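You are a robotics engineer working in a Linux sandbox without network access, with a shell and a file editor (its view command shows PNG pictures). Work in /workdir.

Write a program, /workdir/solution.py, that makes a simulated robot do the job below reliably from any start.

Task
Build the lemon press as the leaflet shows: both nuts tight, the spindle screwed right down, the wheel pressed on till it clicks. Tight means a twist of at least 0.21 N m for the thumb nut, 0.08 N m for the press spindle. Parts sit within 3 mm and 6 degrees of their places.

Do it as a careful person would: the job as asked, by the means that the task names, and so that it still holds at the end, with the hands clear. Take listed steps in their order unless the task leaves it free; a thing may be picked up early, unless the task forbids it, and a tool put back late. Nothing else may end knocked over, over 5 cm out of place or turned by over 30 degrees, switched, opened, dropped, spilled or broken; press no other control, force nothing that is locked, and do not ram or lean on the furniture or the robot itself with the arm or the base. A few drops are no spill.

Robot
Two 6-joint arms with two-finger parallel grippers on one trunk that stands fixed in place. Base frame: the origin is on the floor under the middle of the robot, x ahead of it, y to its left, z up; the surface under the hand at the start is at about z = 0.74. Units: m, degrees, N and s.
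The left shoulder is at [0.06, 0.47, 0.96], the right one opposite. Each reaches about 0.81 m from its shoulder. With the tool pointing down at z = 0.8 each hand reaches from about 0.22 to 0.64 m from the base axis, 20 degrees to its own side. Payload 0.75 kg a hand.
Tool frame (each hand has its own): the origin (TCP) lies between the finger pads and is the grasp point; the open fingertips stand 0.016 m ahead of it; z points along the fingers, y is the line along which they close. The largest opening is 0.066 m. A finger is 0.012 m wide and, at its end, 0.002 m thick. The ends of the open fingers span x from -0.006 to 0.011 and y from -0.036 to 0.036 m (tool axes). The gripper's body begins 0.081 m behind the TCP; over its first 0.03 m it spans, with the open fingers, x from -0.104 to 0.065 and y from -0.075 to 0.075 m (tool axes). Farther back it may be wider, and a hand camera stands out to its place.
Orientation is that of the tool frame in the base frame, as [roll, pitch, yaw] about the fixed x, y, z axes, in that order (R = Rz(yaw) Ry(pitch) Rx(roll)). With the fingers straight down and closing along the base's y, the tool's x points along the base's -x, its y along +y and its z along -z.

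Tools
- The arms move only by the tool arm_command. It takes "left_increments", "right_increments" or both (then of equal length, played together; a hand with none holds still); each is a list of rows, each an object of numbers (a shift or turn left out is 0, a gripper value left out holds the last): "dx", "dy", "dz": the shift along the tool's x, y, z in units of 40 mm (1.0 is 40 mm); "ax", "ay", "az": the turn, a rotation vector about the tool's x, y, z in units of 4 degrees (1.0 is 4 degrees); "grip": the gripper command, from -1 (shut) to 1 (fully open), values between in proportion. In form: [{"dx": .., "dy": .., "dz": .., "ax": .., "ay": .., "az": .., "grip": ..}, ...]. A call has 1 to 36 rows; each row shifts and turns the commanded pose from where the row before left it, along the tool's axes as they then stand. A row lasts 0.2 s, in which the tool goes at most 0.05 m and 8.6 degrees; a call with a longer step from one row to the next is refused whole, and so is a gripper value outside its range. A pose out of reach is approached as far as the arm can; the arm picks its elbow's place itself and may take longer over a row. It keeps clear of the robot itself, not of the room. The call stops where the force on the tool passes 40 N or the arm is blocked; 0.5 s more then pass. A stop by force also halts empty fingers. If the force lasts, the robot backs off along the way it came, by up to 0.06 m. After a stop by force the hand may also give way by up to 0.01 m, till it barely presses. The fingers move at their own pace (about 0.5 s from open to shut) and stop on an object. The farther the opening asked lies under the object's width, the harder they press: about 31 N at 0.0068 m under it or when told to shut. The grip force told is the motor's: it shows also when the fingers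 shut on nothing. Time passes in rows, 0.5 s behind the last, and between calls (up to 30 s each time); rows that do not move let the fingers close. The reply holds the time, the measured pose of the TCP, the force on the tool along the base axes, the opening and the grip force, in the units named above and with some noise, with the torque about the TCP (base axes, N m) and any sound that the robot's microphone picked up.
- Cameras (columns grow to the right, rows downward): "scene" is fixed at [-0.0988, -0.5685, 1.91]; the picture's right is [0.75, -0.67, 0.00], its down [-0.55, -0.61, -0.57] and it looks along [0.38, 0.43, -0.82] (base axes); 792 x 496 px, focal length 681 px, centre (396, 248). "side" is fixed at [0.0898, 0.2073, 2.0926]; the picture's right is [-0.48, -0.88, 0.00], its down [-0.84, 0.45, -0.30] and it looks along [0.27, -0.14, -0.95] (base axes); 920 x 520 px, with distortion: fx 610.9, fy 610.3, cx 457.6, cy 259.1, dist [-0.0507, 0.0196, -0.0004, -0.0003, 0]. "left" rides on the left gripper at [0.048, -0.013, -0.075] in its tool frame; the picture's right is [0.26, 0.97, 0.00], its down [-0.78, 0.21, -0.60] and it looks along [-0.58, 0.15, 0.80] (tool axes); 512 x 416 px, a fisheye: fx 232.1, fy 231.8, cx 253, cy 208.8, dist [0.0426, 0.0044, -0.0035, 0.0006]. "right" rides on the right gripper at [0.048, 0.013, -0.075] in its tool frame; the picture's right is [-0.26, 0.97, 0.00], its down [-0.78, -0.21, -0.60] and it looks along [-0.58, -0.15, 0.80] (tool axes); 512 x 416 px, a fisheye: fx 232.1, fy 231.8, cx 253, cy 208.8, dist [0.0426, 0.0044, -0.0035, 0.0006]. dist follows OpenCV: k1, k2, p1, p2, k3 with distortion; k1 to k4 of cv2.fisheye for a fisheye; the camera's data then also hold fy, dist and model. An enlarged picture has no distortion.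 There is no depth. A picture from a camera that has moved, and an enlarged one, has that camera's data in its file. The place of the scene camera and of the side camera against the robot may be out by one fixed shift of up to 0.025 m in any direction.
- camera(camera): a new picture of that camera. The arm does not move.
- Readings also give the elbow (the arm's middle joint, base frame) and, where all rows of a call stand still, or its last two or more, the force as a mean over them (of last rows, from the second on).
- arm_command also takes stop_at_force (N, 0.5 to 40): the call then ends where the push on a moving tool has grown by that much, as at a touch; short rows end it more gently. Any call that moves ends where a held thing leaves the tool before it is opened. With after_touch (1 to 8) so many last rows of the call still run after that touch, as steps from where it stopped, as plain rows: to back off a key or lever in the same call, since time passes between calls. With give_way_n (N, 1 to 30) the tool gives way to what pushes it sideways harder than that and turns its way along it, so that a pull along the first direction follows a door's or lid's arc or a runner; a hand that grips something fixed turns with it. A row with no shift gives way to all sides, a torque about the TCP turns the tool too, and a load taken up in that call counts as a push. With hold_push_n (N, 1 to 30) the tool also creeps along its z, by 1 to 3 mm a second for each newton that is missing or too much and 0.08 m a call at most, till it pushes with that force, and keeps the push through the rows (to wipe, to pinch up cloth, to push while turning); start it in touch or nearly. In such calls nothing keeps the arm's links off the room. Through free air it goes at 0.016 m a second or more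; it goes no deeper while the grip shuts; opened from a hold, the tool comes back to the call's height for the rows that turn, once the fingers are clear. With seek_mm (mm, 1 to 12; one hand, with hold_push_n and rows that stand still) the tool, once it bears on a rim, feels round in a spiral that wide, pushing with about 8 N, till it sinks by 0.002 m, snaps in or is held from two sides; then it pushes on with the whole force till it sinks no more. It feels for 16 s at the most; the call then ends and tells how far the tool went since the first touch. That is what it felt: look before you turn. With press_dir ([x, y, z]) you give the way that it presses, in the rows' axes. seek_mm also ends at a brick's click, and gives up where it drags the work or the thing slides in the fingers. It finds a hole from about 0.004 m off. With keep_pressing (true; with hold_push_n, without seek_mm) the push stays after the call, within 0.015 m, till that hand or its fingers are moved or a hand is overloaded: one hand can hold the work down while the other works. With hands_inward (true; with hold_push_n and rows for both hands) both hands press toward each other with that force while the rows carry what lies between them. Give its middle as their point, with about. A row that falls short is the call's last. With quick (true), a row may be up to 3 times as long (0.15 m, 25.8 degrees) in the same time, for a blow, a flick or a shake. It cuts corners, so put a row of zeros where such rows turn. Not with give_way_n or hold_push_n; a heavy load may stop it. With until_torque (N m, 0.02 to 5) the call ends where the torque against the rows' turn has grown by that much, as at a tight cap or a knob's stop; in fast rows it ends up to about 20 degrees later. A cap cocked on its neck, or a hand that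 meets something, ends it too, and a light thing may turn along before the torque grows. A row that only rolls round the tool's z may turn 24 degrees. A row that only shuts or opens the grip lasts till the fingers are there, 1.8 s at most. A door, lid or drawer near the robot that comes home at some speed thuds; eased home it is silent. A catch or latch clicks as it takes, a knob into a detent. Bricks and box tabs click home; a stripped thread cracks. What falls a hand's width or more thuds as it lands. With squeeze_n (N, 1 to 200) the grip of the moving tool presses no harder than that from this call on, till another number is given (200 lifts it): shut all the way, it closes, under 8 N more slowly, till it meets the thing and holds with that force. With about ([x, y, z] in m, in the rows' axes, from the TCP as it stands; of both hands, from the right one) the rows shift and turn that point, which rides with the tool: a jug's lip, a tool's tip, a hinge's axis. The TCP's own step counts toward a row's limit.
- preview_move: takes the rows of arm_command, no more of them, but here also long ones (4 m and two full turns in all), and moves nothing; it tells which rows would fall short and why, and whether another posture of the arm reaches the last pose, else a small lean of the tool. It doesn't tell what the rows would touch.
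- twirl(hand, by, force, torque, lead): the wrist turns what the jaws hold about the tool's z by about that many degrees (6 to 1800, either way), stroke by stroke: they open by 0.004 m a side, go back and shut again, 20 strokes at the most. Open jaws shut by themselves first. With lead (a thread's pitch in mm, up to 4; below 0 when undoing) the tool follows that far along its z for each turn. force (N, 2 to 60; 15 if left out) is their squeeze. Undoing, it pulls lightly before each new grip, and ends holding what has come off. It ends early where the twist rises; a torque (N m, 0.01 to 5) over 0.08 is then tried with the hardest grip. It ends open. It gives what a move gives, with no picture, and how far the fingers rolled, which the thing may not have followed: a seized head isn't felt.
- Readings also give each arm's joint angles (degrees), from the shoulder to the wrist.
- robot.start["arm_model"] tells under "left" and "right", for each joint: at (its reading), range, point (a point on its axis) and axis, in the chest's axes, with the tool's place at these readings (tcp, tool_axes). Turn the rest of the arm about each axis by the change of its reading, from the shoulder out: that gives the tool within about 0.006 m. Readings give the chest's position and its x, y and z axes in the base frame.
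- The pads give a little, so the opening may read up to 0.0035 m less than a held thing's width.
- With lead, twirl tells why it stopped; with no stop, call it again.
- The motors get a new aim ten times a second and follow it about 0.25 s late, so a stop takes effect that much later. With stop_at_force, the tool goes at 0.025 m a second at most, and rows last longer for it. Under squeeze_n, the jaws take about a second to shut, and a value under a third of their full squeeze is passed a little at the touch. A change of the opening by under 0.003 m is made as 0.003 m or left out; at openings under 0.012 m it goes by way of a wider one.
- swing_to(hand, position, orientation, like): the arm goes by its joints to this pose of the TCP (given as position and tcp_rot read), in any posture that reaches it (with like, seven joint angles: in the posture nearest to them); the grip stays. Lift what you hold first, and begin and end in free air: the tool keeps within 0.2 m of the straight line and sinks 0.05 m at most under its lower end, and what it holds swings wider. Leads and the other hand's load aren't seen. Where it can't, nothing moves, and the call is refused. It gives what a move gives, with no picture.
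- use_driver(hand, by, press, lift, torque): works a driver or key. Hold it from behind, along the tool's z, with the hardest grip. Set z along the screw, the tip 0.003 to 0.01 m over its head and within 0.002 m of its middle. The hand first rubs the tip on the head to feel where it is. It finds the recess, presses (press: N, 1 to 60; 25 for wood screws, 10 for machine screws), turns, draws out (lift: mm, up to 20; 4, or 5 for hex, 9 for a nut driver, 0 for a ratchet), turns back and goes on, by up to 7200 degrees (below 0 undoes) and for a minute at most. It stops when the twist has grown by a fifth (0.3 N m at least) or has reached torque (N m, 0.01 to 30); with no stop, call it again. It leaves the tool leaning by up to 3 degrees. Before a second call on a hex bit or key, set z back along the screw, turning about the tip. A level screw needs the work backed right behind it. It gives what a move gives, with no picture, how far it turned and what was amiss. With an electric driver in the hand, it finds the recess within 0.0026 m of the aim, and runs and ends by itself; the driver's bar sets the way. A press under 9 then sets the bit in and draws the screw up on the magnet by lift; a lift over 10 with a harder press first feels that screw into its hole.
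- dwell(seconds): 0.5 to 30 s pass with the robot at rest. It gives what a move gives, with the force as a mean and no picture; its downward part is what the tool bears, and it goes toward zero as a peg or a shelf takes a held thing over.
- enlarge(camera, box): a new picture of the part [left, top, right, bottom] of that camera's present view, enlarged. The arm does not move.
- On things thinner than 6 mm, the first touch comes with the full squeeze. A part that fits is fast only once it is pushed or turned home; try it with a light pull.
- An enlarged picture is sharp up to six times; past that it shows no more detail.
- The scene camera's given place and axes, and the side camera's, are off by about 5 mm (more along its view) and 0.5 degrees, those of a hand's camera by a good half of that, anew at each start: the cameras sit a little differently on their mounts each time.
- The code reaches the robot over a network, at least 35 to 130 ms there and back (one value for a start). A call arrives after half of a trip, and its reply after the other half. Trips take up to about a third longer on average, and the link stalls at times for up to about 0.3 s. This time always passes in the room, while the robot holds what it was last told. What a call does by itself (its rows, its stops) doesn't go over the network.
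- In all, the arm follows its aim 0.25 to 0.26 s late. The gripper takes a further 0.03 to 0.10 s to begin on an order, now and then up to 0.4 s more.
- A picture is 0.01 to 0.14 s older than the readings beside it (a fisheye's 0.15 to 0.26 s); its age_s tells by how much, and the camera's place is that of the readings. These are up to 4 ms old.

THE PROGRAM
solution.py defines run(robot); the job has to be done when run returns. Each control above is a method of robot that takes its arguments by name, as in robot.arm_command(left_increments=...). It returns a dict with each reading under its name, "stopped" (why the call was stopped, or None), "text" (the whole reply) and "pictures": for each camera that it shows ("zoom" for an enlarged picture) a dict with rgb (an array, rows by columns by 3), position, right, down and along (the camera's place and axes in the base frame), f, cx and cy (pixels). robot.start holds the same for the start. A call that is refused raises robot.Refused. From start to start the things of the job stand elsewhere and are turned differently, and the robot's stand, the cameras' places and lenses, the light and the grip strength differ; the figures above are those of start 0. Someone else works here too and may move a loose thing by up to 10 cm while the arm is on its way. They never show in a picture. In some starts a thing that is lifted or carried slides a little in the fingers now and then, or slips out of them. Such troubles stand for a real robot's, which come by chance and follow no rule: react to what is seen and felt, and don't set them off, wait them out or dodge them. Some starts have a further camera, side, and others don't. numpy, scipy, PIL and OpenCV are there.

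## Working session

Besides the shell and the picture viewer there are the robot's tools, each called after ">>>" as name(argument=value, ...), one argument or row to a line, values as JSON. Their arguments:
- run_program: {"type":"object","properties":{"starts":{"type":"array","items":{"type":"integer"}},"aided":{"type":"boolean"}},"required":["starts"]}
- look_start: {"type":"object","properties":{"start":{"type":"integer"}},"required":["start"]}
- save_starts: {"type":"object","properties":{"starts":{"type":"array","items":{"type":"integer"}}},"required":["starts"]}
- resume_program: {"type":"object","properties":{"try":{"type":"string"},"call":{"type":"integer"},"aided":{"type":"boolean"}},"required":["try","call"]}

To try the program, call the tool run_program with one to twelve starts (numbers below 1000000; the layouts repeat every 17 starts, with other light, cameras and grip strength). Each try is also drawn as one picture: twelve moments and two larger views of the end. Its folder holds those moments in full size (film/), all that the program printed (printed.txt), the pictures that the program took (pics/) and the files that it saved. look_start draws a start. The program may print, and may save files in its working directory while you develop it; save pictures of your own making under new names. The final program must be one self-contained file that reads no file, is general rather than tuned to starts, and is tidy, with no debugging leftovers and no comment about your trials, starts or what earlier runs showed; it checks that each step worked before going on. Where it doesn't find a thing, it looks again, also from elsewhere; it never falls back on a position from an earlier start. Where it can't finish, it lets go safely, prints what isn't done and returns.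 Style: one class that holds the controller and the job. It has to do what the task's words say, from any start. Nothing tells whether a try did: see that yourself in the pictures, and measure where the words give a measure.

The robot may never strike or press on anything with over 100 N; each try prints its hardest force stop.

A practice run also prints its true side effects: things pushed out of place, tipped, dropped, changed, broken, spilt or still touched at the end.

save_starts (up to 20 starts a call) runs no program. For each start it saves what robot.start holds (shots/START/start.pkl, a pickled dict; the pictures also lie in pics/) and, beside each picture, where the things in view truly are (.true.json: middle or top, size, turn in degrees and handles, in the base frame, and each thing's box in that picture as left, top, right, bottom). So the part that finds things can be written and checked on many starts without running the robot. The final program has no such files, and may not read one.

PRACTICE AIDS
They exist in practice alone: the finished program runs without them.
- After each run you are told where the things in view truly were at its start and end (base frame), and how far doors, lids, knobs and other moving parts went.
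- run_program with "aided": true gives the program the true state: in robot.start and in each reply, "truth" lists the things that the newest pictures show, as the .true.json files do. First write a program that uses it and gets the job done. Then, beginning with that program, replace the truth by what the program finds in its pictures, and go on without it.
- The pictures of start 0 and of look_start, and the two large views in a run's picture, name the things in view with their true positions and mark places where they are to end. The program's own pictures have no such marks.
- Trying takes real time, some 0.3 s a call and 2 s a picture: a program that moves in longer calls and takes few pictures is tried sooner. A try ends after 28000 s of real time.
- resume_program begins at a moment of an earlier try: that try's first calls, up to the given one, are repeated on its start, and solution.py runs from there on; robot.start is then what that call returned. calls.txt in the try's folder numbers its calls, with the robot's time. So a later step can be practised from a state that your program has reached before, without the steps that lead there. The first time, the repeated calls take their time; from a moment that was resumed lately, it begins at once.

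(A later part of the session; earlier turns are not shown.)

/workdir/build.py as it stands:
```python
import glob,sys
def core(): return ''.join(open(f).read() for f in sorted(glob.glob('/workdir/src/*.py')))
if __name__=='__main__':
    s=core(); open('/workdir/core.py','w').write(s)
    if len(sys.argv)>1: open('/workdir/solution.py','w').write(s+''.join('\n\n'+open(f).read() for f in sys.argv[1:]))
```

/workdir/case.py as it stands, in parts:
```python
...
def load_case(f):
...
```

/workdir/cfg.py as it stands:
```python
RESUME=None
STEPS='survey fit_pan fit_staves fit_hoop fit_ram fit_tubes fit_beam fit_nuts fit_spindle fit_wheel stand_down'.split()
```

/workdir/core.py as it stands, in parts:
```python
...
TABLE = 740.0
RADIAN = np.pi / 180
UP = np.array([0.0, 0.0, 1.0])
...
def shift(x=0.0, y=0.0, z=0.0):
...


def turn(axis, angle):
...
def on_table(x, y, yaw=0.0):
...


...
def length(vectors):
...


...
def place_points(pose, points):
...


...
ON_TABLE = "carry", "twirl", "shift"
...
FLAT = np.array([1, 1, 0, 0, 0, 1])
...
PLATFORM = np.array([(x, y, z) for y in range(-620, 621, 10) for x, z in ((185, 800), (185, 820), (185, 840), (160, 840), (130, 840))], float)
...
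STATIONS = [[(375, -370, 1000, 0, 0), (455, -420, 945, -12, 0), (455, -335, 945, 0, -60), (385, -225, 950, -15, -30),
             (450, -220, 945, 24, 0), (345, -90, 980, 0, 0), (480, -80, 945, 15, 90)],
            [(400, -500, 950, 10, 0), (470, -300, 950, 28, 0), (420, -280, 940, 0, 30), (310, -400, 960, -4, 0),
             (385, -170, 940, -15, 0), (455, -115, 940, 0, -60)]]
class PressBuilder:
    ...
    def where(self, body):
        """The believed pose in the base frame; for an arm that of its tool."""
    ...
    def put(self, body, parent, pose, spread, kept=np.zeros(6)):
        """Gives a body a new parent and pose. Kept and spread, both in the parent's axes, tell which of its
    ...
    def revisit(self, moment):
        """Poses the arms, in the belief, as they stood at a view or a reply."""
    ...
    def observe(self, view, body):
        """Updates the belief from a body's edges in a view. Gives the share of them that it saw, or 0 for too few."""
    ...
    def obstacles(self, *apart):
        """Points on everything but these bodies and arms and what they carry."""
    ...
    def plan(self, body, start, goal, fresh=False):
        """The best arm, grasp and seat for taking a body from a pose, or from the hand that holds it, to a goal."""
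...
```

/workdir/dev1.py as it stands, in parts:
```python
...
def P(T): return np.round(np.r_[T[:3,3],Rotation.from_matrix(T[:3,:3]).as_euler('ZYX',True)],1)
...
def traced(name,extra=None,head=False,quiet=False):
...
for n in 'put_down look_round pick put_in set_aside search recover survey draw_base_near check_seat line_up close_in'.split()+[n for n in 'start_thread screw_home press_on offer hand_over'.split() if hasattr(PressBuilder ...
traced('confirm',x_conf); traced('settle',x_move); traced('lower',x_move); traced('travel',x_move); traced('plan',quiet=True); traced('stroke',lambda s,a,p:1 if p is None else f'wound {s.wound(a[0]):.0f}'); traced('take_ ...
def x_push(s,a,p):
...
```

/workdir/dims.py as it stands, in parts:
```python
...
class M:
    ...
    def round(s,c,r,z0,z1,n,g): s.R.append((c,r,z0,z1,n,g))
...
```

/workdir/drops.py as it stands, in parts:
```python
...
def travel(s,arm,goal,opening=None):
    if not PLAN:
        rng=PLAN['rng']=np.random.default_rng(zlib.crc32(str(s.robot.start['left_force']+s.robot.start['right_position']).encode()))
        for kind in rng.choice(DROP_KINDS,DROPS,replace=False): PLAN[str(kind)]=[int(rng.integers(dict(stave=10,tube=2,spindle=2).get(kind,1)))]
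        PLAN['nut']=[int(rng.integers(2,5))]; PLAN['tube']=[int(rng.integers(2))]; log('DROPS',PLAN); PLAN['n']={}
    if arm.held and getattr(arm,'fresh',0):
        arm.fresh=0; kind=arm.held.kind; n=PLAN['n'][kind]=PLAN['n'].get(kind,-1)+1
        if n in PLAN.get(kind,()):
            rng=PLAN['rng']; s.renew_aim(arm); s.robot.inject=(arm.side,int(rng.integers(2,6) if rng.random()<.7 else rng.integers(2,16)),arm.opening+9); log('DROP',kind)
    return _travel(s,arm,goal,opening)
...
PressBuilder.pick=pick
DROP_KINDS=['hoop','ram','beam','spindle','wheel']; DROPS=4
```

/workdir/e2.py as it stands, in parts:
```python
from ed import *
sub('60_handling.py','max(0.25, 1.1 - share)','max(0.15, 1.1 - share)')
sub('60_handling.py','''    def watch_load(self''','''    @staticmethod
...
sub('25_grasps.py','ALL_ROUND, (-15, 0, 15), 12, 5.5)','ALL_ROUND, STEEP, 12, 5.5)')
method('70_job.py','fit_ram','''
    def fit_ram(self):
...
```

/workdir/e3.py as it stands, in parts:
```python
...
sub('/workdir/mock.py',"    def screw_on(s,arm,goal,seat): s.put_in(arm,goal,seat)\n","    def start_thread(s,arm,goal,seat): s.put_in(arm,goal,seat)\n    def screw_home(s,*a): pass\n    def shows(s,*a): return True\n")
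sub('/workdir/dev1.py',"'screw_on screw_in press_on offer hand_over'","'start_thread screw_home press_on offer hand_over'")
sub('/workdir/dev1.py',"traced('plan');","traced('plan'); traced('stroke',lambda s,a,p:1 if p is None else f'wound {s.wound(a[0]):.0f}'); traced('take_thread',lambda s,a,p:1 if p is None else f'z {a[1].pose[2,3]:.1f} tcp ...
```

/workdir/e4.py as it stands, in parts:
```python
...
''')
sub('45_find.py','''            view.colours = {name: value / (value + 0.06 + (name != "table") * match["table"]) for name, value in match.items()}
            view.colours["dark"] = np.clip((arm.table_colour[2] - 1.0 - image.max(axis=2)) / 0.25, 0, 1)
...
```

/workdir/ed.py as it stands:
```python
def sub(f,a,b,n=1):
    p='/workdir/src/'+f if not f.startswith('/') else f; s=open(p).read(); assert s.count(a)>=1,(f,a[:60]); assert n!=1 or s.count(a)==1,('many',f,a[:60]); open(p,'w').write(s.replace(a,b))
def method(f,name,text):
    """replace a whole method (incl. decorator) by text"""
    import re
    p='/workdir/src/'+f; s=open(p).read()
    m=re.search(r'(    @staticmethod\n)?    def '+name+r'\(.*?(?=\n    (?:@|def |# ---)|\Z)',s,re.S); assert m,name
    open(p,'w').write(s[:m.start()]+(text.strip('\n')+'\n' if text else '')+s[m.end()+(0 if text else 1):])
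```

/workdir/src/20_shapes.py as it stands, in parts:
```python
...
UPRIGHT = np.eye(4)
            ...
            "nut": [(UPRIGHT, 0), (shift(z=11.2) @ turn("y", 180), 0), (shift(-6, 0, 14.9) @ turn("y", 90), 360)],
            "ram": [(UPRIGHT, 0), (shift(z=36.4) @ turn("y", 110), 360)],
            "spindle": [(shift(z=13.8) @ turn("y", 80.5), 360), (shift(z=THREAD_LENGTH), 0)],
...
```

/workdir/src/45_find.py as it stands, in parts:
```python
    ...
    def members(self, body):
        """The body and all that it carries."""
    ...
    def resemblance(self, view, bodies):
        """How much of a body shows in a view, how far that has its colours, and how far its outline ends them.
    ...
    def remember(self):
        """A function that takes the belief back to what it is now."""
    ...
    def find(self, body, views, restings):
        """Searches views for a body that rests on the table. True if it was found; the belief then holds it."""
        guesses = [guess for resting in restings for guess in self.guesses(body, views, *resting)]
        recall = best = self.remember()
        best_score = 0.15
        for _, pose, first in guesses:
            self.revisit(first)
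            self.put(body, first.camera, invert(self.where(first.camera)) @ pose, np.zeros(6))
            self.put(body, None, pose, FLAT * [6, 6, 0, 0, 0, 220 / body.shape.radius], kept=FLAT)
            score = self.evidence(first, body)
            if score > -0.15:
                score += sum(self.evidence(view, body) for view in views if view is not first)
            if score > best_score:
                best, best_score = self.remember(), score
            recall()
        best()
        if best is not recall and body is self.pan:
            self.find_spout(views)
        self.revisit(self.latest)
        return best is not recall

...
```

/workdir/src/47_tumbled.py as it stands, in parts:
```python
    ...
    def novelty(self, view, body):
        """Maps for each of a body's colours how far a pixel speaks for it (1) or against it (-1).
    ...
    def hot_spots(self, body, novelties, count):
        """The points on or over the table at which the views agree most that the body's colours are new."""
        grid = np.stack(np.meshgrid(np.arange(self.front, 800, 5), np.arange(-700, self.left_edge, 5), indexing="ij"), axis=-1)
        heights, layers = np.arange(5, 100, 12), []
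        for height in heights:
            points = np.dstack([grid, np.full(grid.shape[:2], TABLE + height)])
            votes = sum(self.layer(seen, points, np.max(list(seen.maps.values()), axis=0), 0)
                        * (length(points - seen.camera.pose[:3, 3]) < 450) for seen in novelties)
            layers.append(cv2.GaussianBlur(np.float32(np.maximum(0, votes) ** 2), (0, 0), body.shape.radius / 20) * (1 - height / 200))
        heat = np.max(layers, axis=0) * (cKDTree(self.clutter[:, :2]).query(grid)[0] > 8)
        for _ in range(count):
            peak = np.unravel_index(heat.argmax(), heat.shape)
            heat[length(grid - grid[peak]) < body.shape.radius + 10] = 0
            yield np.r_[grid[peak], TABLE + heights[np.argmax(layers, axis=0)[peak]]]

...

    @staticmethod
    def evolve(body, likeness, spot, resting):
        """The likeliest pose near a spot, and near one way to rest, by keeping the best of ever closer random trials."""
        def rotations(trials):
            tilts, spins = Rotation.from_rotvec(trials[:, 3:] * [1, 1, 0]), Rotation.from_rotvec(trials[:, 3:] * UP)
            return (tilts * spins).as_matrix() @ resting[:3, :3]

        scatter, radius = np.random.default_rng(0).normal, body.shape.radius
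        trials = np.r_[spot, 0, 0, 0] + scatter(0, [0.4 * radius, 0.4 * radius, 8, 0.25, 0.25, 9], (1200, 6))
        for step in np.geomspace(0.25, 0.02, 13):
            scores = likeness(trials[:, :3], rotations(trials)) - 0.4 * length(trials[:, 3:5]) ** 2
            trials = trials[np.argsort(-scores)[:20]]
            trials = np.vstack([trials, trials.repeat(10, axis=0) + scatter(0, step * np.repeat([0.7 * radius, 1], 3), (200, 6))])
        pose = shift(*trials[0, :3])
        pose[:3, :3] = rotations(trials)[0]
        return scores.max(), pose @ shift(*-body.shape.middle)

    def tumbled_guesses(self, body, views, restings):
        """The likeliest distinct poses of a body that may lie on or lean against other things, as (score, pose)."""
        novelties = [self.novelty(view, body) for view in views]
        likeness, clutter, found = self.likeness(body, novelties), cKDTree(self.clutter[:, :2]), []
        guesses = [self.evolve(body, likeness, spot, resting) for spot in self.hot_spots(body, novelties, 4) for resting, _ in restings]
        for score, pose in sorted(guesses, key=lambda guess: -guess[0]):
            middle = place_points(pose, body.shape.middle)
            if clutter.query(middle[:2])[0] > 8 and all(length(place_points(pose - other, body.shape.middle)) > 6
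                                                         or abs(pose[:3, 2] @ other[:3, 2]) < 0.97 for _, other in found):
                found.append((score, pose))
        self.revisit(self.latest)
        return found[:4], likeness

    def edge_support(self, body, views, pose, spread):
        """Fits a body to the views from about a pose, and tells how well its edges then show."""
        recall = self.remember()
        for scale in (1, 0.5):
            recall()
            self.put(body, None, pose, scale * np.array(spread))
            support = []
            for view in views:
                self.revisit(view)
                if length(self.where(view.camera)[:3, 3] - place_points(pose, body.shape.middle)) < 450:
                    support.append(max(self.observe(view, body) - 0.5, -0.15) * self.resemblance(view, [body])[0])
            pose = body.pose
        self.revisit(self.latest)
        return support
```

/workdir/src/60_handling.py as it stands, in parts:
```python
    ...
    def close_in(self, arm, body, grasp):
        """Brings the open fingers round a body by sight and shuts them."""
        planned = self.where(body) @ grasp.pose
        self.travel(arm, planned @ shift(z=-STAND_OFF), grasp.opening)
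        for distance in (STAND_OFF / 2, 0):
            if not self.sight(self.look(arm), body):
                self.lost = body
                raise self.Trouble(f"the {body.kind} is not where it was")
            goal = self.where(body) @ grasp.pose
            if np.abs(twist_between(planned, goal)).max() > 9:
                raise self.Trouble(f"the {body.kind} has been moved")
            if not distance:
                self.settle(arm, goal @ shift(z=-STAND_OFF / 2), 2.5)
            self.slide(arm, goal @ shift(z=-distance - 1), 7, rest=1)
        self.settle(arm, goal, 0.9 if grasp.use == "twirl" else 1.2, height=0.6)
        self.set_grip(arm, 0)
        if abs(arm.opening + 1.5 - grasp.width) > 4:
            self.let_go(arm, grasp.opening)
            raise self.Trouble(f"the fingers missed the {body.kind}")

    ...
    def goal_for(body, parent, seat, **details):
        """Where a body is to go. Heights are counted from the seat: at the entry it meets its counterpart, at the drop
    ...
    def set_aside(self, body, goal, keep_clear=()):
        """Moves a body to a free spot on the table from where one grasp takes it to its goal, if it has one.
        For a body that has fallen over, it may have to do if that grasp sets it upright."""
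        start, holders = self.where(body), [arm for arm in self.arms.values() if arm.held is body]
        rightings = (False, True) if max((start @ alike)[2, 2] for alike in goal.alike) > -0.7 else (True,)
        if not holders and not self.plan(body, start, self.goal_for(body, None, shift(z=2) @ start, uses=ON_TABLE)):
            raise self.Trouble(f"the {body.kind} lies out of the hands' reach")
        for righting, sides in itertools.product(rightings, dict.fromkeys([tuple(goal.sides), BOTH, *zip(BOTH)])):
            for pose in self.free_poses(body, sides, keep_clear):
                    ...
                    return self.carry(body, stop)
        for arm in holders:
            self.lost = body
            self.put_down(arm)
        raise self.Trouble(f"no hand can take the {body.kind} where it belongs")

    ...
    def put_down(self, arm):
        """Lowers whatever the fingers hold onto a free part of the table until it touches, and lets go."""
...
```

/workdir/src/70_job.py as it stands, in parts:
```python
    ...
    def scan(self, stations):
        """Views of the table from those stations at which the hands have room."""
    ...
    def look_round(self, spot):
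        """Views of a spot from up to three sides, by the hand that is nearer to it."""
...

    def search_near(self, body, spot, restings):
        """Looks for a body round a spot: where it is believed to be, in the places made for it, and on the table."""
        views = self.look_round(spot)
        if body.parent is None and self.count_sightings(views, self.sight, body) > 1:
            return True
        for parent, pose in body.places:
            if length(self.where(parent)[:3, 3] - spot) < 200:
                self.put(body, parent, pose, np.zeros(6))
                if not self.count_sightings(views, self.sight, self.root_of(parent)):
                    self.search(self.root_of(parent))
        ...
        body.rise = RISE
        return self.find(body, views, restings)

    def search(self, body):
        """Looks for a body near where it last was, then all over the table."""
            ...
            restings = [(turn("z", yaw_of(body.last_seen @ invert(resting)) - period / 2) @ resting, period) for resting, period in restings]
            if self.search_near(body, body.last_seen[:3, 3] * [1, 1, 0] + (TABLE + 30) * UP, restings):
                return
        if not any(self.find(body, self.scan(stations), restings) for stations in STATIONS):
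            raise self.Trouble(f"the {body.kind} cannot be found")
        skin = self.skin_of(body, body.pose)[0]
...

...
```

View /workdir/v/a.png

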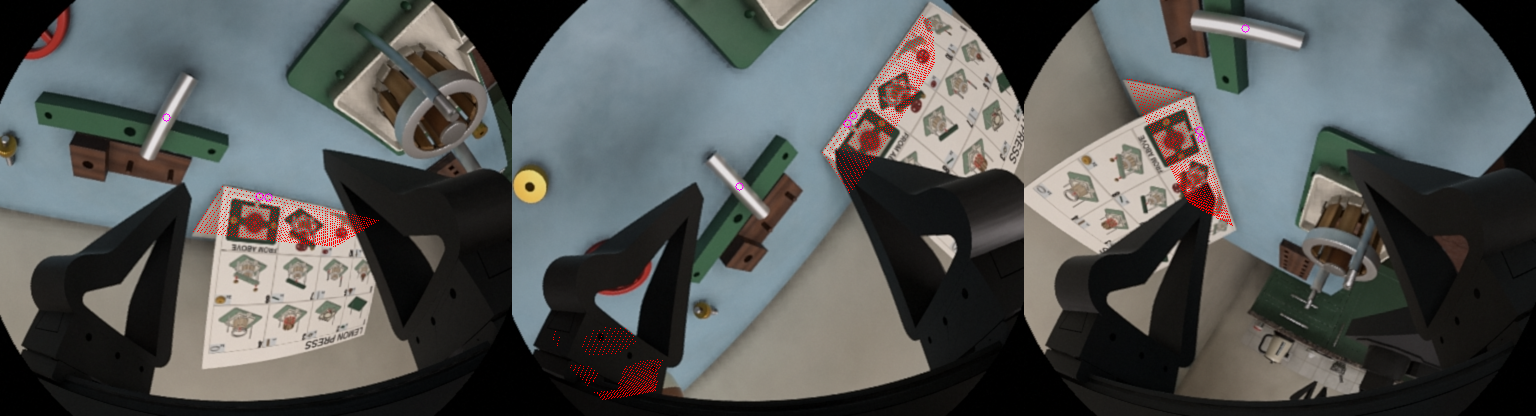

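```bash
cd /workdir && cat > e5.py <<'EOF'
from ed import *
f='47_tumbled.py'
sub(f,'''        heat = np.max(layers, axis=0) * (cKDTree(self.clutter[:, :2]).query(grid)[0] > 8)''','''        heat = np.max(layers, axis=0) * (cKDTree(self.clutter[:, :2]).query(grid)[0] > 18)''')
method(f,'evolve','''
    @staticmethod
    def evolve(body, likeness, spot, resting):
        """Keeps the best of ever closer random trials near a spot and near one way to rest.
        Gives the best score, its pose, and the same pose levelled down onto the table."""
        def rotations(trials):
            tilts, spins = Rotation.from_rotvec(trials[:, 3:] * [1, 1, 0]), Rotation.from_rotvec(trials[:, 3:] * UP)
            return (tilts * spins).as_matrix() @ resting[:3, :3]

        scatter, radius = np.random.default_rng(0).normal, body.shape.radius
        trials = np.r_[spot, 0, 0, 0] + scatter(0, [0.4 * radius, 0.4 * radius, 8, 0.25, 0.25, 9], (1200, 6))
        for step in np.geomspace(0.25, 0.02, 13):
            scores = likeness(trials[:, :3], rotations(trials)) - 0.4 * length(trials[:, 3:5]) ** 2
            trials = trials[np.argsort(-scores)[:20]]
            trials = np.vstack([trials, trials.repeat(10, axis=0) + scatter(0, step * np.repeat([0.7 * radius, 1], 3), (200, 6))])
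        pose = shift(*trials[0, :3])
        pose[:3, :3] = rotations(trials)[0]
        level = on_table(*trials[0, :2], trials[0, 5] / RADIAN) @ shift(*-place_points(resting, body.shape.middle)[:2]) @ resting
        return scores.max(), pose @ shift(*-body.shape.middle), level
''')
method(f,'tumbled_guesses','')
method(f,'edge_support','''
    def edge_support(self, body, views, pose, spread):
        """Fits a body to the views from about a pose, and tells how well its edges then show."""
        recall = self.remember()
        for scale in (1, 0.5):
            recall()
            self.put(body, None, pose, scale * np.array(spread))
            support = 0
            for view in views:
                self.revisit(view)
                if length(self.where(view.camera)[:3, 3] - place_points(pose, body.shape.middle)) < 450:
                    support += max(self.observe(view, body) - 0.5, -0.15) * self.resemblance(view, [body])[0]
            pose = body.pose
        return support

    def find_anyhow(self, body, views, restings):
        """Searches views for a body that rests on the table or, failing that, lies on or leans against other things."""
        recall, score = self.remember(), self.find(body, views, restings)
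        if score > 0.9 or len(self.members(body)) > 1:
            return score > 0
        best, best_total, middle = self.remember(), 0, body.shape.middle
        trials = [(body.pose, FLAT * 2, 0.2)] * (score > 0)
        recall()
        novelties = [self.novelty(view, body) for view in views]
        likeness, clutter = self.likeness(body, novelties), cKDTree(self.clutter[:, :2])
        guesses = [self.evolve(body, likeness, spot, resting) for spot in self.hot_spots(body, novelties, 4) for resting, _ in restings]
        guesses = [guess for guess in guesses if guess[0] > 0.3 and clutter.query(place_points(guess[1], middle)[:2])[0] > 18]
        for _, pose, level in sorted(guesses, key=lambda guess: -guess[0])[:4]:
            trials += [(level, FLAT * 4, 0.2), (pose, [4, 4, 6, 6, 6, 6], 0), (pose, [1.5, 1.5, 1, 2, 2, 2], 0)]
        for pose, spread, bonus in trials:
            edges = self.edge_support(body, views, pose, spread)
            colours = likeness(place_points(body.pose, middle)[None], body.pose[None, :3, :3])[0]
            if edges > 0.1 and colours > 0.25 and edges + colours + bonus > best_total:
                best, best_total = self.remember(), edges + colours + bonus
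            recall()
        best()
        if best_total and body is self.pan:
            self.find_spout(views)
        self.revisit(self.latest)
        return score + best_total > 0
''')
sub('45_find.py','''"""Searches views for a body that rests on the table. True if it was found; the belief then holds it."""''','''"""Searches views for a body that rests on the table. Tells how clearly it was found, if so; the belief then holds it."""''')
sub('45_find.py','''        self.revisit(self.latest)
        return best is not recall

    def find_spout''','''        self.revisit(self.latest)
        return best_score * (best is not recall)

    def find_spout''')
f='70_job.py'
sub(f,'''    def search_near(self, body, spot, restings):
        """Looks for a body round a spot: where it is believed to be, in the places made for it, and on the table."""
        views = self.look_round(spot)
''','''    def search_near(self, body, pose, restings):
        """Looks for a body round a pose: where it is believed to be, in the places made for it, and anywhere else."""
        spot = place_points(pose, body.shape.middle) * [1, 1, 0] + (TABLE + 30) * UP
        views = self.look_round(spot)
''')
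sub(f,'''        for parent, pose in body.places:
            if length(self.where(parent)[:3, 3] - spot) < 200:
                self.put(body, parent, pose, np.zeros(6))''','''        for parent, seat in body.places:
            if length(self.where(parent)[:3, 3] - spot) < 200:
                self.put(body, parent, seat, np.zeros(6))''')
sub(f,'''        return self.find(body, views, restings)

    def search(''','''        return self.find_anyhow(body, views, restings)

    def search(''')
sub(f,'''            if self.search_near(body, body.last_seen[:3, 3] * [1, 1, 0] + (TABLE + 30) * UP, restings):
                return
        if not any(self.find(body, self.scan(stations), restings) for stations in STATIONS):
''','''            if self.search_near(body, body.last_seen, restings):
                return
        if not any(self.find_anyhow(body, self.scan(stations), restings) and self.search_near(body, body.pose, restings)
                   for stations in STATIONS):
''')
sub('20_shapes.py','''"ram": [(UPRIGHT, 0), (shift(z=36.4) @ turn("y", 110), 360)],''','''"ram": [(UPRIGHT, 0), (shift(z=36.4) @ turn("y", 110), 360), (shift(z=17) @ turn("y", 30), 360)],''')
EOF
python3 e5.py && python3 build.py && cat > t70.py <<'EOF'
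# find_anyhow on dumped cases
from case import *
import os
for f in sys.argv[1:]:
    b, body, views, rest = load_case(f); name=os.path.basename(f)[:-4]
    if body.kind in('base','rack','stand') or len(b.clutter)<=len(PLATFORM): continue
    t0=time.time(); fd=b.find; es=b.edge_support; S=[]; T=[]
    def D(p): return f'{place_points(p,body.shape.middle).round().astype(int)} {p[:3,2].round(2)}'
    b.find=lambda *a:(S.append(r:=fd(*a)),S.append(D(body.pose)),r)[2]
    b.edge_support=lambda *a:(r:=es(*a),T.append((r,body.pose)))[0]
    ok=b.find_anyhow(body,views,rest)
    if S[0]>.9: continue
    E=[e for e,p in T if p is body.pose]
    print(name[:3],name[9:],len(views),f'{time.time()-t0:.0f}s flat {S[0]:.2f}',S[1] if S[0] else '','=>',D(body.pose) if ok else 'NONE',np.round(E,2),flush=True)
EOF
export OMP_NUM_THREADS=1 OPENBLAS_NUM_THREADS=1
(timeout 570 python3 t70.py cases/021*.pkl cases/022*.pkl > v/o1.txt 2>&1 & timeout 570 python3 t70.py cases/023*.pkl > v/o2.txt 2>&1; wait); cat v/o1.txt v/o2.txt
```

```text
021 67_tube_480 3 5s flat 0.00  => [576 -28 769] [-0.43  0.75  0.49] [0.18]
Traceback (most recent call last):
  File "/workdir/t70.py", line 11, in <module>
    ok=b.find_anyhow(body,views,rest)
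  File "/workdir/core.py", line 1163, in find_anyhow
    trials = [(body.pose, FLAT * 2, 0.2)] * (score > 0)
             ~~~~~~~~~~~~~~~~~~~~~~~~~~~~~^~~~~~~~~~~~~
TypeError: can't multiply sequence by non-int of type 'numpy.bool'
023 79_tube_700 3 5s flat 0.00  => [ 526 -164  760] [ 0.9  -0.22  0.37] [1.01]
Traceback (most recent call last):
  File "/workdir/t70.py", line 11, in <module>
    ok=b.find_anyhow(body,views,rest)
  File "/workdir/core.py", line 1163, in find_anyhow
    trials = [(body.pose, FLAT * 2, 0.2)] * (score > 0)
             ~~~~~~~~~~~~~~~~~~~~~~~~~~~~~^~~~~~~~~~~~~
TypeError: can't multiply sequence by non-int of type 'numpy.bool'
```

```bash
cd /workdir && python3 - <<'EOF'
from ed import *
sub('47_tumbled.py','trials = [(body.pose, FLAT * 2, 0.2)] * (score > 0)','trials = [(body.pose, FLAT * 2, 0.2)] if score else []')
EOF
python3 build.py; export OMP_NUM_THREADS=1 OPENBLAS_NUM_THREADS=1
(timeout 570 python3 t70.py cases/021*.pkl cases/022*.pkl > v/o1.txt 2>&1 & timeout 570 python3 t70.py cases/023*.pkl > v/o2.txt 2>&1; wait); cat v/o1.txt v/o2.txt;  python3 t71.py cases/021_start67_tube_480.pkl "[[576,-28,769]]"
```

```text
021 67_tube_480 3 4s flat 0.00  => [576 -28 769] [-0.43  0.75  0.49] [0.18]
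021 67_tube_511 14 16s flat 0.62 [ 390 -290  749] [-0.88  0.48  0.  ] => [ 391 -288  749] [-0.88  0.48  0.  ] [0.73]
021 67_tube_537 12 13s flat 0.32 [ 391 -289  749] [-0.88  0.48  0.  ] => [ 391 -290  749] [-0.88  0.48  0.  ] [0.43]
022 68_spindle_880 3 4s flat 0.81 [ 507 -290  752] [-0.17  0.97  0.17] => [ 507 -290  752] [-0.17  0.97  0.17] [0.33]
022 69_spindle_1063 12 12s flat 0.19 [347 194 776] [0. 0. 1.] => [347 194 776] [0. 0. 1.] []
022 70_stave_228 3 4s flat 0.00  => [317 350 762] [-0.23  0.97  0.09] [0.66]
022 70_stave_258 14 16s flat 0.00  => [317 348 762] [-0.23  0.97  0.02] [1.15]
022 70_stave_284 12 14s flat 0.00  => NONE []
022 71_tube_460 3 5s flat 0.83 [ 571 -240  749] [0.87 0.5  0.  ] => [ 571 -239  749] [0.87 0.5  0.  ] [0.49]
022 72_tube_554 3 6s flat 0.61 [555  36 749] [1. 0. 0.] => [555  36 749] [1. 0. 0.] []
022 73_stave_414 3 5s flat 0.76 [307 323 744] [0.82 0.57 0.  ] => [307 323 744] [0.82 0.57 0.  ] [0.38]
022 74_tube_573 3 5s flat 0.34 [ 409 -148  749] [ 1.   -0.01  0.  ] => [ 407 -145  749] [-1.    0.01  0.  ] [0.51]
022 75_stave_404 3 4s flat 0.00  => NONE []
022 75_stave_434 14 16s flat 0.00  => NONE []
022 75_stave_460 12 12s flat 0.00  => NONE []
022 76_stave_232 3 5s flat 0.00  => [425 382 751] [0.94 0.17 0.28] [0.53]
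022 76_stave_262 14 17s flat 0.00  => [424 381 755] [0.94 0.18 0.28] [1.88]
022 76_stave_288 12 14s flat 0.00  => [425 381 753] [-0.94 -0.17 -0.31] [0.77]
022 78_stave_429 3 4s flat 0.00  => [272 388 744] [-0.92  0.4   0.  ] [0.24]
022 78_stave_459 14 14s flat 0.64 [272 388 744] [ 0.91 -0.41  0.  ] => [271 390 745] [ 0.92 -0.4  -0.05] [0.89]
023 79_tube_700 3 5s flat 0.00  => [ 526 -164  760] [ 0.9  -0.22  0.37] [1.01]
023 79_tube_731 14 17s flat 0.21 [640 314 749] [-0.  1.  0.] => [ 526 -166  762] [ 0.92 -0.21  0.34] [1.09]
023 80_spindle_877 3 4s flat 0.00  => [297 -59 767] [-0.16 -0.95 -0.26] [0.21]
023 80_spindle_907 14 17s flat 0.00  => NONE []
023 80_spindle_933 12 12s flat 0.00  => NONE []
023 83_ram_430 3 7s flat 0.00  => [427 120 780] [0.14 0.26 0.95] [0.97]
023 83_ram_460 14 22s flat 0.00  => [422 120 781] [0.14 0.26 0.95] [1.56]
023 83_ram_486 12 21s flat 0.00  => [425 120 783] [0.14 0.27 0.95] [1.12]
023 84_spindle_809 3 5s flat 0.00  => NONE []
023 84_spindle_840 14 14s flat 0.00  => NONE []
023 84_spindle_866 12 12s flat 0.00  => NONE []
023 85_tube_514 3 6s flat 0.00  => [ 587 -270  746] [ 0.44  0.9  -0.02] [0.71]
023 85_tube_545 14 13s flat 0.58 [ 585 -270  749] [0.42 0.91 0.  ] => [ 587 -271  748] [-0.44 -0.9   0.02] [1.06]
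023 85_tube_571 12 11s flat 0.00  => [ 588 -270  747] [ 0.42  0.91 -0.  ] [1.31]
023 86_hoop_430 3 3s flat 0.00  => [415 108 762] [0.19 0.27 0.94] [0.68]
023 86_hoop_460 14 9s flat 0.00  => [415 108 764] [0.2  0.29 0.94] [1.53]
023 86_hoop_486 12 8s flat 0.00  => [415 108 764] [0.21 0.29 0.93] [1.32]
023 87_hoop_452 3 4s flat 0.39 [414 234 748] [0. 0. 1.] => [413 232 757] [ 0.18 -0.1   0.98] [1.1]
023 87_hoop_460 3 4s flat 0.29 [414 234 748] [0. 0. 1.] => [413 233 756] [ 0.17 -0.12  0.98] [1.26]
023 87_hoop_468 3 5s flat 0.56 [414 233 748] [0. 0. 1.] => [413 233 756] [ 0.16 -0.12  0.98] [1.24]
023 87_hoop_476 3 4s flat 0.51 [414 233 748] [0. 0. 1.] => [413 233 756] [ 0.16 -0.12  0.98] [1.23]
023 88_tube_519 3 4s flat 0.00  => [ 565 -290  749] [0.87 0.48 0.02] [0.31]
[20.4]
```

View /workdir/v/a.png

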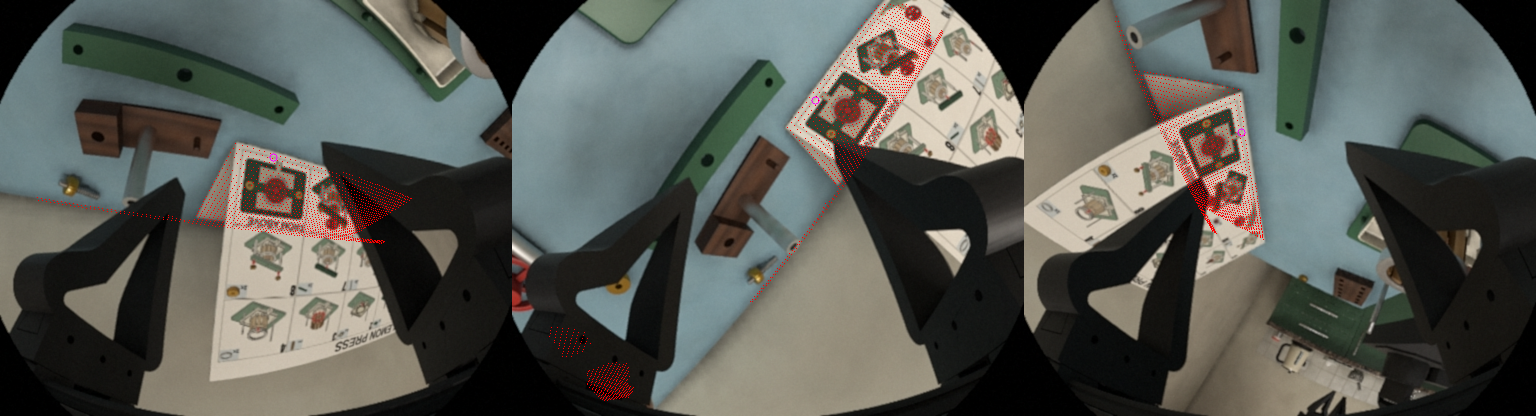

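```bash
cd /workdir && python3 - <<'EOF'
from ed import *
f='47_tumbled.py'
sub(f,'''            trials += [(level, FLAT * 4, 0.2), (pose, [4, 4, 6, 6, 6, 6], 0), (pose, [1.5, 1.5, 1, 2, 2, 2], 0)]
''','''            trials.append((level, FLAT * 4, 0.2))
            if props.query(place_points(pose, body.shape.skin))[0].min() < 8:
                trials += [(pose, [4, 4, 6, 6, 6, 6], 0), (pose, [1.5, 1.5, 1, 2, 2, 2], 0)]
''')
sub(f,'''        guesses = [self.evolve(''','''        props = cKDTree(self.obstacles(body, *self.arms.values())[len(self.clutter):])
        guesses = [self.evolve(''')
EOF
python3 build.py; export OMP_NUM_THREADS=1 OPENBLAS_NUM_THREADS=1
(timeout 570 python3 t70.py cases/021*tube*.pkl cases/022*{stave_228,stave_232,stave_429,tube,spindle_1008,spindle_1037}*.pkl > v/o1.txt 2>&1 & timeout 570 python3 t70.py cases/023*{700,877,430,514,452,519}.pkl > v/o2.txt 2>&1; wait); cat v/o1.txt v/o2.txt; python3 case.py -q cases/022_start69_spindle_1008.pkl; python3 t66.py ram 1 4 lay/0.pkl lay/3.pkl lay/5.pkl
```

```text
021 67_tube_480 3 3s flat 0.00  => NONE []
021 67_tube_511 14 14s flat 0.62 [ 390 -290  749] [-0.88  0.48  0.  ] => [ 391 -288  749] [-0.88  0.48  0.  ] [0.73]
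021 67_tube_537 12 11s flat 0.32 [ 391 -289  749] [-0.88  0.48  0.  ] => [ 391 -290  749] [-0.88  0.48  0.  ] [0.43]
022 70_stave_228 3 4s flat 0.00  => [317 350 762] [-0.23  0.97  0.09] [0.66]
022 76_stave_232 3 4s flat 0.00  => [425 382 751] [0.94 0.17 0.28] [0.53]
022 78_stave_429 3 3s flat 0.00  => [272 388 744] [-0.92  0.4   0.  ] [0.24]
022 71_tube_460 3 3s flat 0.83 [ 571 -240  749] [0.87 0.5  0.  ] => [ 571 -239  749] [0.87 0.5  0.  ] [0.49]
022 72_tube_554 3 3s flat 0.61 [555  36 749] [1. 0. 0.] => [555  36 749] [1. 0. 0.] []
022 74_tube_573 3 4s flat 0.34 [ 409 -148  749] [ 1.   -0.01  0.  ] => [ 407 -145  749] [-1.    0.01  0.  ] [0.51]
023 79_tube_700 3 4s flat 0.00  => [ 526 -164  760] [ 0.9  -0.22  0.37] [1.01]
023 80_spindle_877 3 4s flat 0.00  => [297 -59 767] [-0.16 -0.95 -0.26] [0.21]
023 83_ram_430 3 7s flat 0.00  => [427 120 780] [0.14 0.26 0.95] [0.97]
023 86_hoop_430 3 3s flat 0.00  => [415 108 762] [0.19 0.27 0.94] [0.68]
023 85_tube_514 3 4s flat 0.00  => [ 587 -270  746] [ 0.44  0.9  -0.02] [0.71]
023 87_hoop_452 3 4s flat 0.39 [414 234 748] [0. 0. 1.] => [413 232 757] [ 0.18 -0.1   0.98] [1.1]
023 88_tube_519 3 4s flat 0.00  => [ 565 -290  749] [0.87 0.48 0.02] [0.31]
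cases/022_start69_spindle_1008.pkl
FOUND 2.376523136972793 [346. 194. 776.] [0. 0. 1.]
0.pkl [519. 274.] gap 6 cpu 5 ramL38>50t ramR16>15 ok
0.pkl [551. 202.] gap 27 cpu 87  TROUBLE no hand can take the ram where it belongs
0.pkl [542. 293.] gap 20 cpu 6 ramL38>50t ramR16>15 ok
0.pkl [576. 385.] gap 21 cpu 6 ramL35>50t ramR16>15 ok
3.pkl [467. 211.] gap 29 cpu 5 ramL38>50t ramR15>15 ok
3.pkl [453. 206.] gap 53 cpu 5 ramL35>50t ramR15>15 ok
3.pkl [525. 438.] gap 84 cpu 4 ramL38>50t ramR15>15 ok
3.pkl [443. 164.] gap 34 cpu 104  TROUBLE no hand can take the ram where it belongs
5.pkl [490. 261.] gap 28 cpu 5 ramL35>50t ramR15>15 ok
5.pkl [535. 391.] gap 65 cpu 55  TROUBLE no hand can take the ram where it belongs
5.pkl [475. 343.] gap 12 cpu 5 ramL35>50t ramR15>15 ok
5.pkl [503. 277.] gap 26 cpu 1  TROUBLE the ram lies out of the hands' reach
```

```bash
cd /workdir && python3 - <<'EOF'
from ed import *
f='60_handling.py'
sub(f,'''        if not holders and not self.plan(body, start, self.goal_for(body, None, shift(z=2) @ start, uses=ON_TABLE)):
            raise''','''        if not holders and not self.plan(body, start, self.goal_for(body, None, shift(z=2) @ start, uses=ON_TABLE)):
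            self.lost = body
            raise''')
sub(f,'''        for arm in holders:
            self.lost = body
            self.put_down(arm)
''','''        self.lost = body
        for arm in holders:
            self.put_down(arm)
''')
sub('/workdir/drops.py',"PLAN['nut']=[int(rng.integers(2,5))]; PLAN['tube']=[int(rng.integers(2))]; log","log")
sub('/workdir/drops.py',"dict(stave=10,tube=2,spindle=2)","dict(stave=10,tube=2,spindle=2,nut=3)")
sub('/workdir/drops.py',"DROP_KINDS=['hoop','ram','beam','spindle','wheel']; DROPS=4","DROP_KINDS=['stave','tube','nut','hoop','ram','beam','spindle','wheel']; DROPS=4")
sub('/workdir/dev1.py',"traced('find',lambda s,a,p: 1 if p is None else P(s.where(a[0])))","[traced(n,lambda s,a,p: 1 if p is None else P(s.where(a[0]))) for n in ('find','find_anyhow')]")
EOF
timeout 575 bash m2.sh lay/{0,1,2,3,4,5,6,7,8,10,12,14,15,16}.pkl | cut -c1-260
```

```text
0.pkl t556 looks162 cpu33 nutL0>0t nutR0>0t panR15>15 BASE(368,32,-90;front 278) sssssssssshoopL0>0 ramL0>0 tubeR35>35 tubeR15>15 beamR15>15 nutL0>0 nutR0>0 spindleR1 spindleL45>0 wheelR15>15
1.pkl t621 looks174 cpu40 nutL0>0t nutR15>15t panR0>0 BASE(340,16,-90;front 246) sssssssssshoopL0>0 ramL0>0 tubeR30>30 tubeR15>15 beamR15>15 nutL0>0 nutR0>0 spindleR32>13t spindleR1 spindleL45>0 wheelR15>15
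2.pkl t555 looks162 cpu36 nutL0>0t nutR0>0t panR15>15 BASE(332,56,-90;front 238) sssssssssshoopL0>0 ramL15>15 tubeR35>35 tubeR15>15 beamR15>15 nutL0>0 nutR0>0 spindleR1 spindleL45>0 wheelR15>15
3.pkl t557 looks162 cpu40 nutL0>0t nutR0>0t panR0>0 BASE(324,8,-90;front 230) sssssssssshoopL0>0 ramL0>0 tubeR30>30 tubeR30>30 beamR0>0 nutL0>0 nutR0>0 spindleR15 spindleL45>0 wheelR0>0
4.pkl t608 looks174 cpu39 nutL0>0t nutR0>0t panR0>0t panR15>15 BASE(376,36,-90;front 286) sssssssssshoopL0>0 ramL0>0 tubeR35>35 tubeR30>30 beamR15>15 nutL0>0 nutR0>0 spindleR1 spindleL45>0 wheelR15>15
5.pkl t548 looks162 cpu33 nutL0>0t nutR0>0t panR15>15 BASE(340,28,-90;front 246) sssssssssshoopL0>0 ramL0>0 tubeR35>35 tubeR30>30 beamR15>15 nutL0>0 nutR0>0 spindleR3 spindleL45>0 wheelR15>15
6.pkl t558 looks162 cpu32 nutL0>0t nutR0>0t panR0>0 BASE(352,-12,-90;front 286) staveL15>15 staveL15>15 sssssstaveL15>15 staveL30>30 staveL15>15 hoopL0>0 ramL15>15 tubeR30>30 tubeR15>15 beamR0>0 nutL0>0 nutR0>0 spindleR1 spindleL45>0 wheelR0>0
7.pkl t561 looks162 cpu30 nutL0>0t nutR0>0t panR0>0 BASE(376,36,-90;front 286) sssssssssshoopL0>0 ramL15>15 tubeR35>35 tubeR30>30 beamR15>15 nutL0>0 nutR0>0 spindleR1 spindleL45>0 wheelR15>15
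8.pkl t620 looks174 cpu42 nutL0>0t nutR15>15t panL0>0 BASE(324,8,-90;front 230) sssssssssshoopL0>0 ramL0>0 tubeR30>30 tubeR30>30 beamR0>0 nutL0>0 nutR0>0 spindleR6>16t spindleR15 spindleL45>0 wheelR15>15
10.pkl t587 looks168 cpu37 nutL15>15t nutR0>0t panR0>0 BASE(324,8,-90;front 230) sssssssssshoopL0>0 ramL15>15 tubeR30>30 tubeR0>0 beamR0>0 nutL0>0 nutR0>0 spindleR18>9t spindleR15 spindleL45>0 wheelR15>15
12.pkl t554 looks162 cpu39 nutL0>0t nutR0>0t panR15>15 BASE(332,12,-90;front 238) sssssssssshoopL0>0 ramL0>0 tubeR35>35 tubeR30>30 beamR0>0 nutL0>0 nutR0>0 spindleR1 spindleL45>0 wheelR15>15
14.pkl t578 looks168 cpu39 nutL0>0t nutR0>0t panR15>15 BASE(332,36,-90;front 238) sssssssssshoopL0>0 ramL15>15 tubeR30>30 tubeR15>15 beamR15>15 nutL0>0 nutR0>0 spindleR39>33t spindleR1 spindleL45>0 wheelR15>15
15.pkl t558 looks162 cpu35 nutL0>0t nutR0>0t panR0>0 BASE(328,-8,-90;front 238) sssssssssstaveL15>15 hoopL0>0 ramL0>0 tubeR30>30 tubeR30>30 beamR0>0 nutL0>0 nutR0>0 spindleR1 spindleL45>0 wheelR0>0
16.pkl t621 looks174 cpu40 nutL0>0t nutR0>0t panR0>0 BASE(332,12,-90;front 238) sssssssssshoopL0>0 ramL0>0 tubeR30>30 tubeR15>15 beamR0>0 nutL0>0 nutR0>0 spindleR37>21t spindleR1 spindleL45>0 wheelR15>15
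```

```bash
cd /workdir && python3 build.py dev0.py dev1.py drops.py cfg.py
```

```text
(no output)
```

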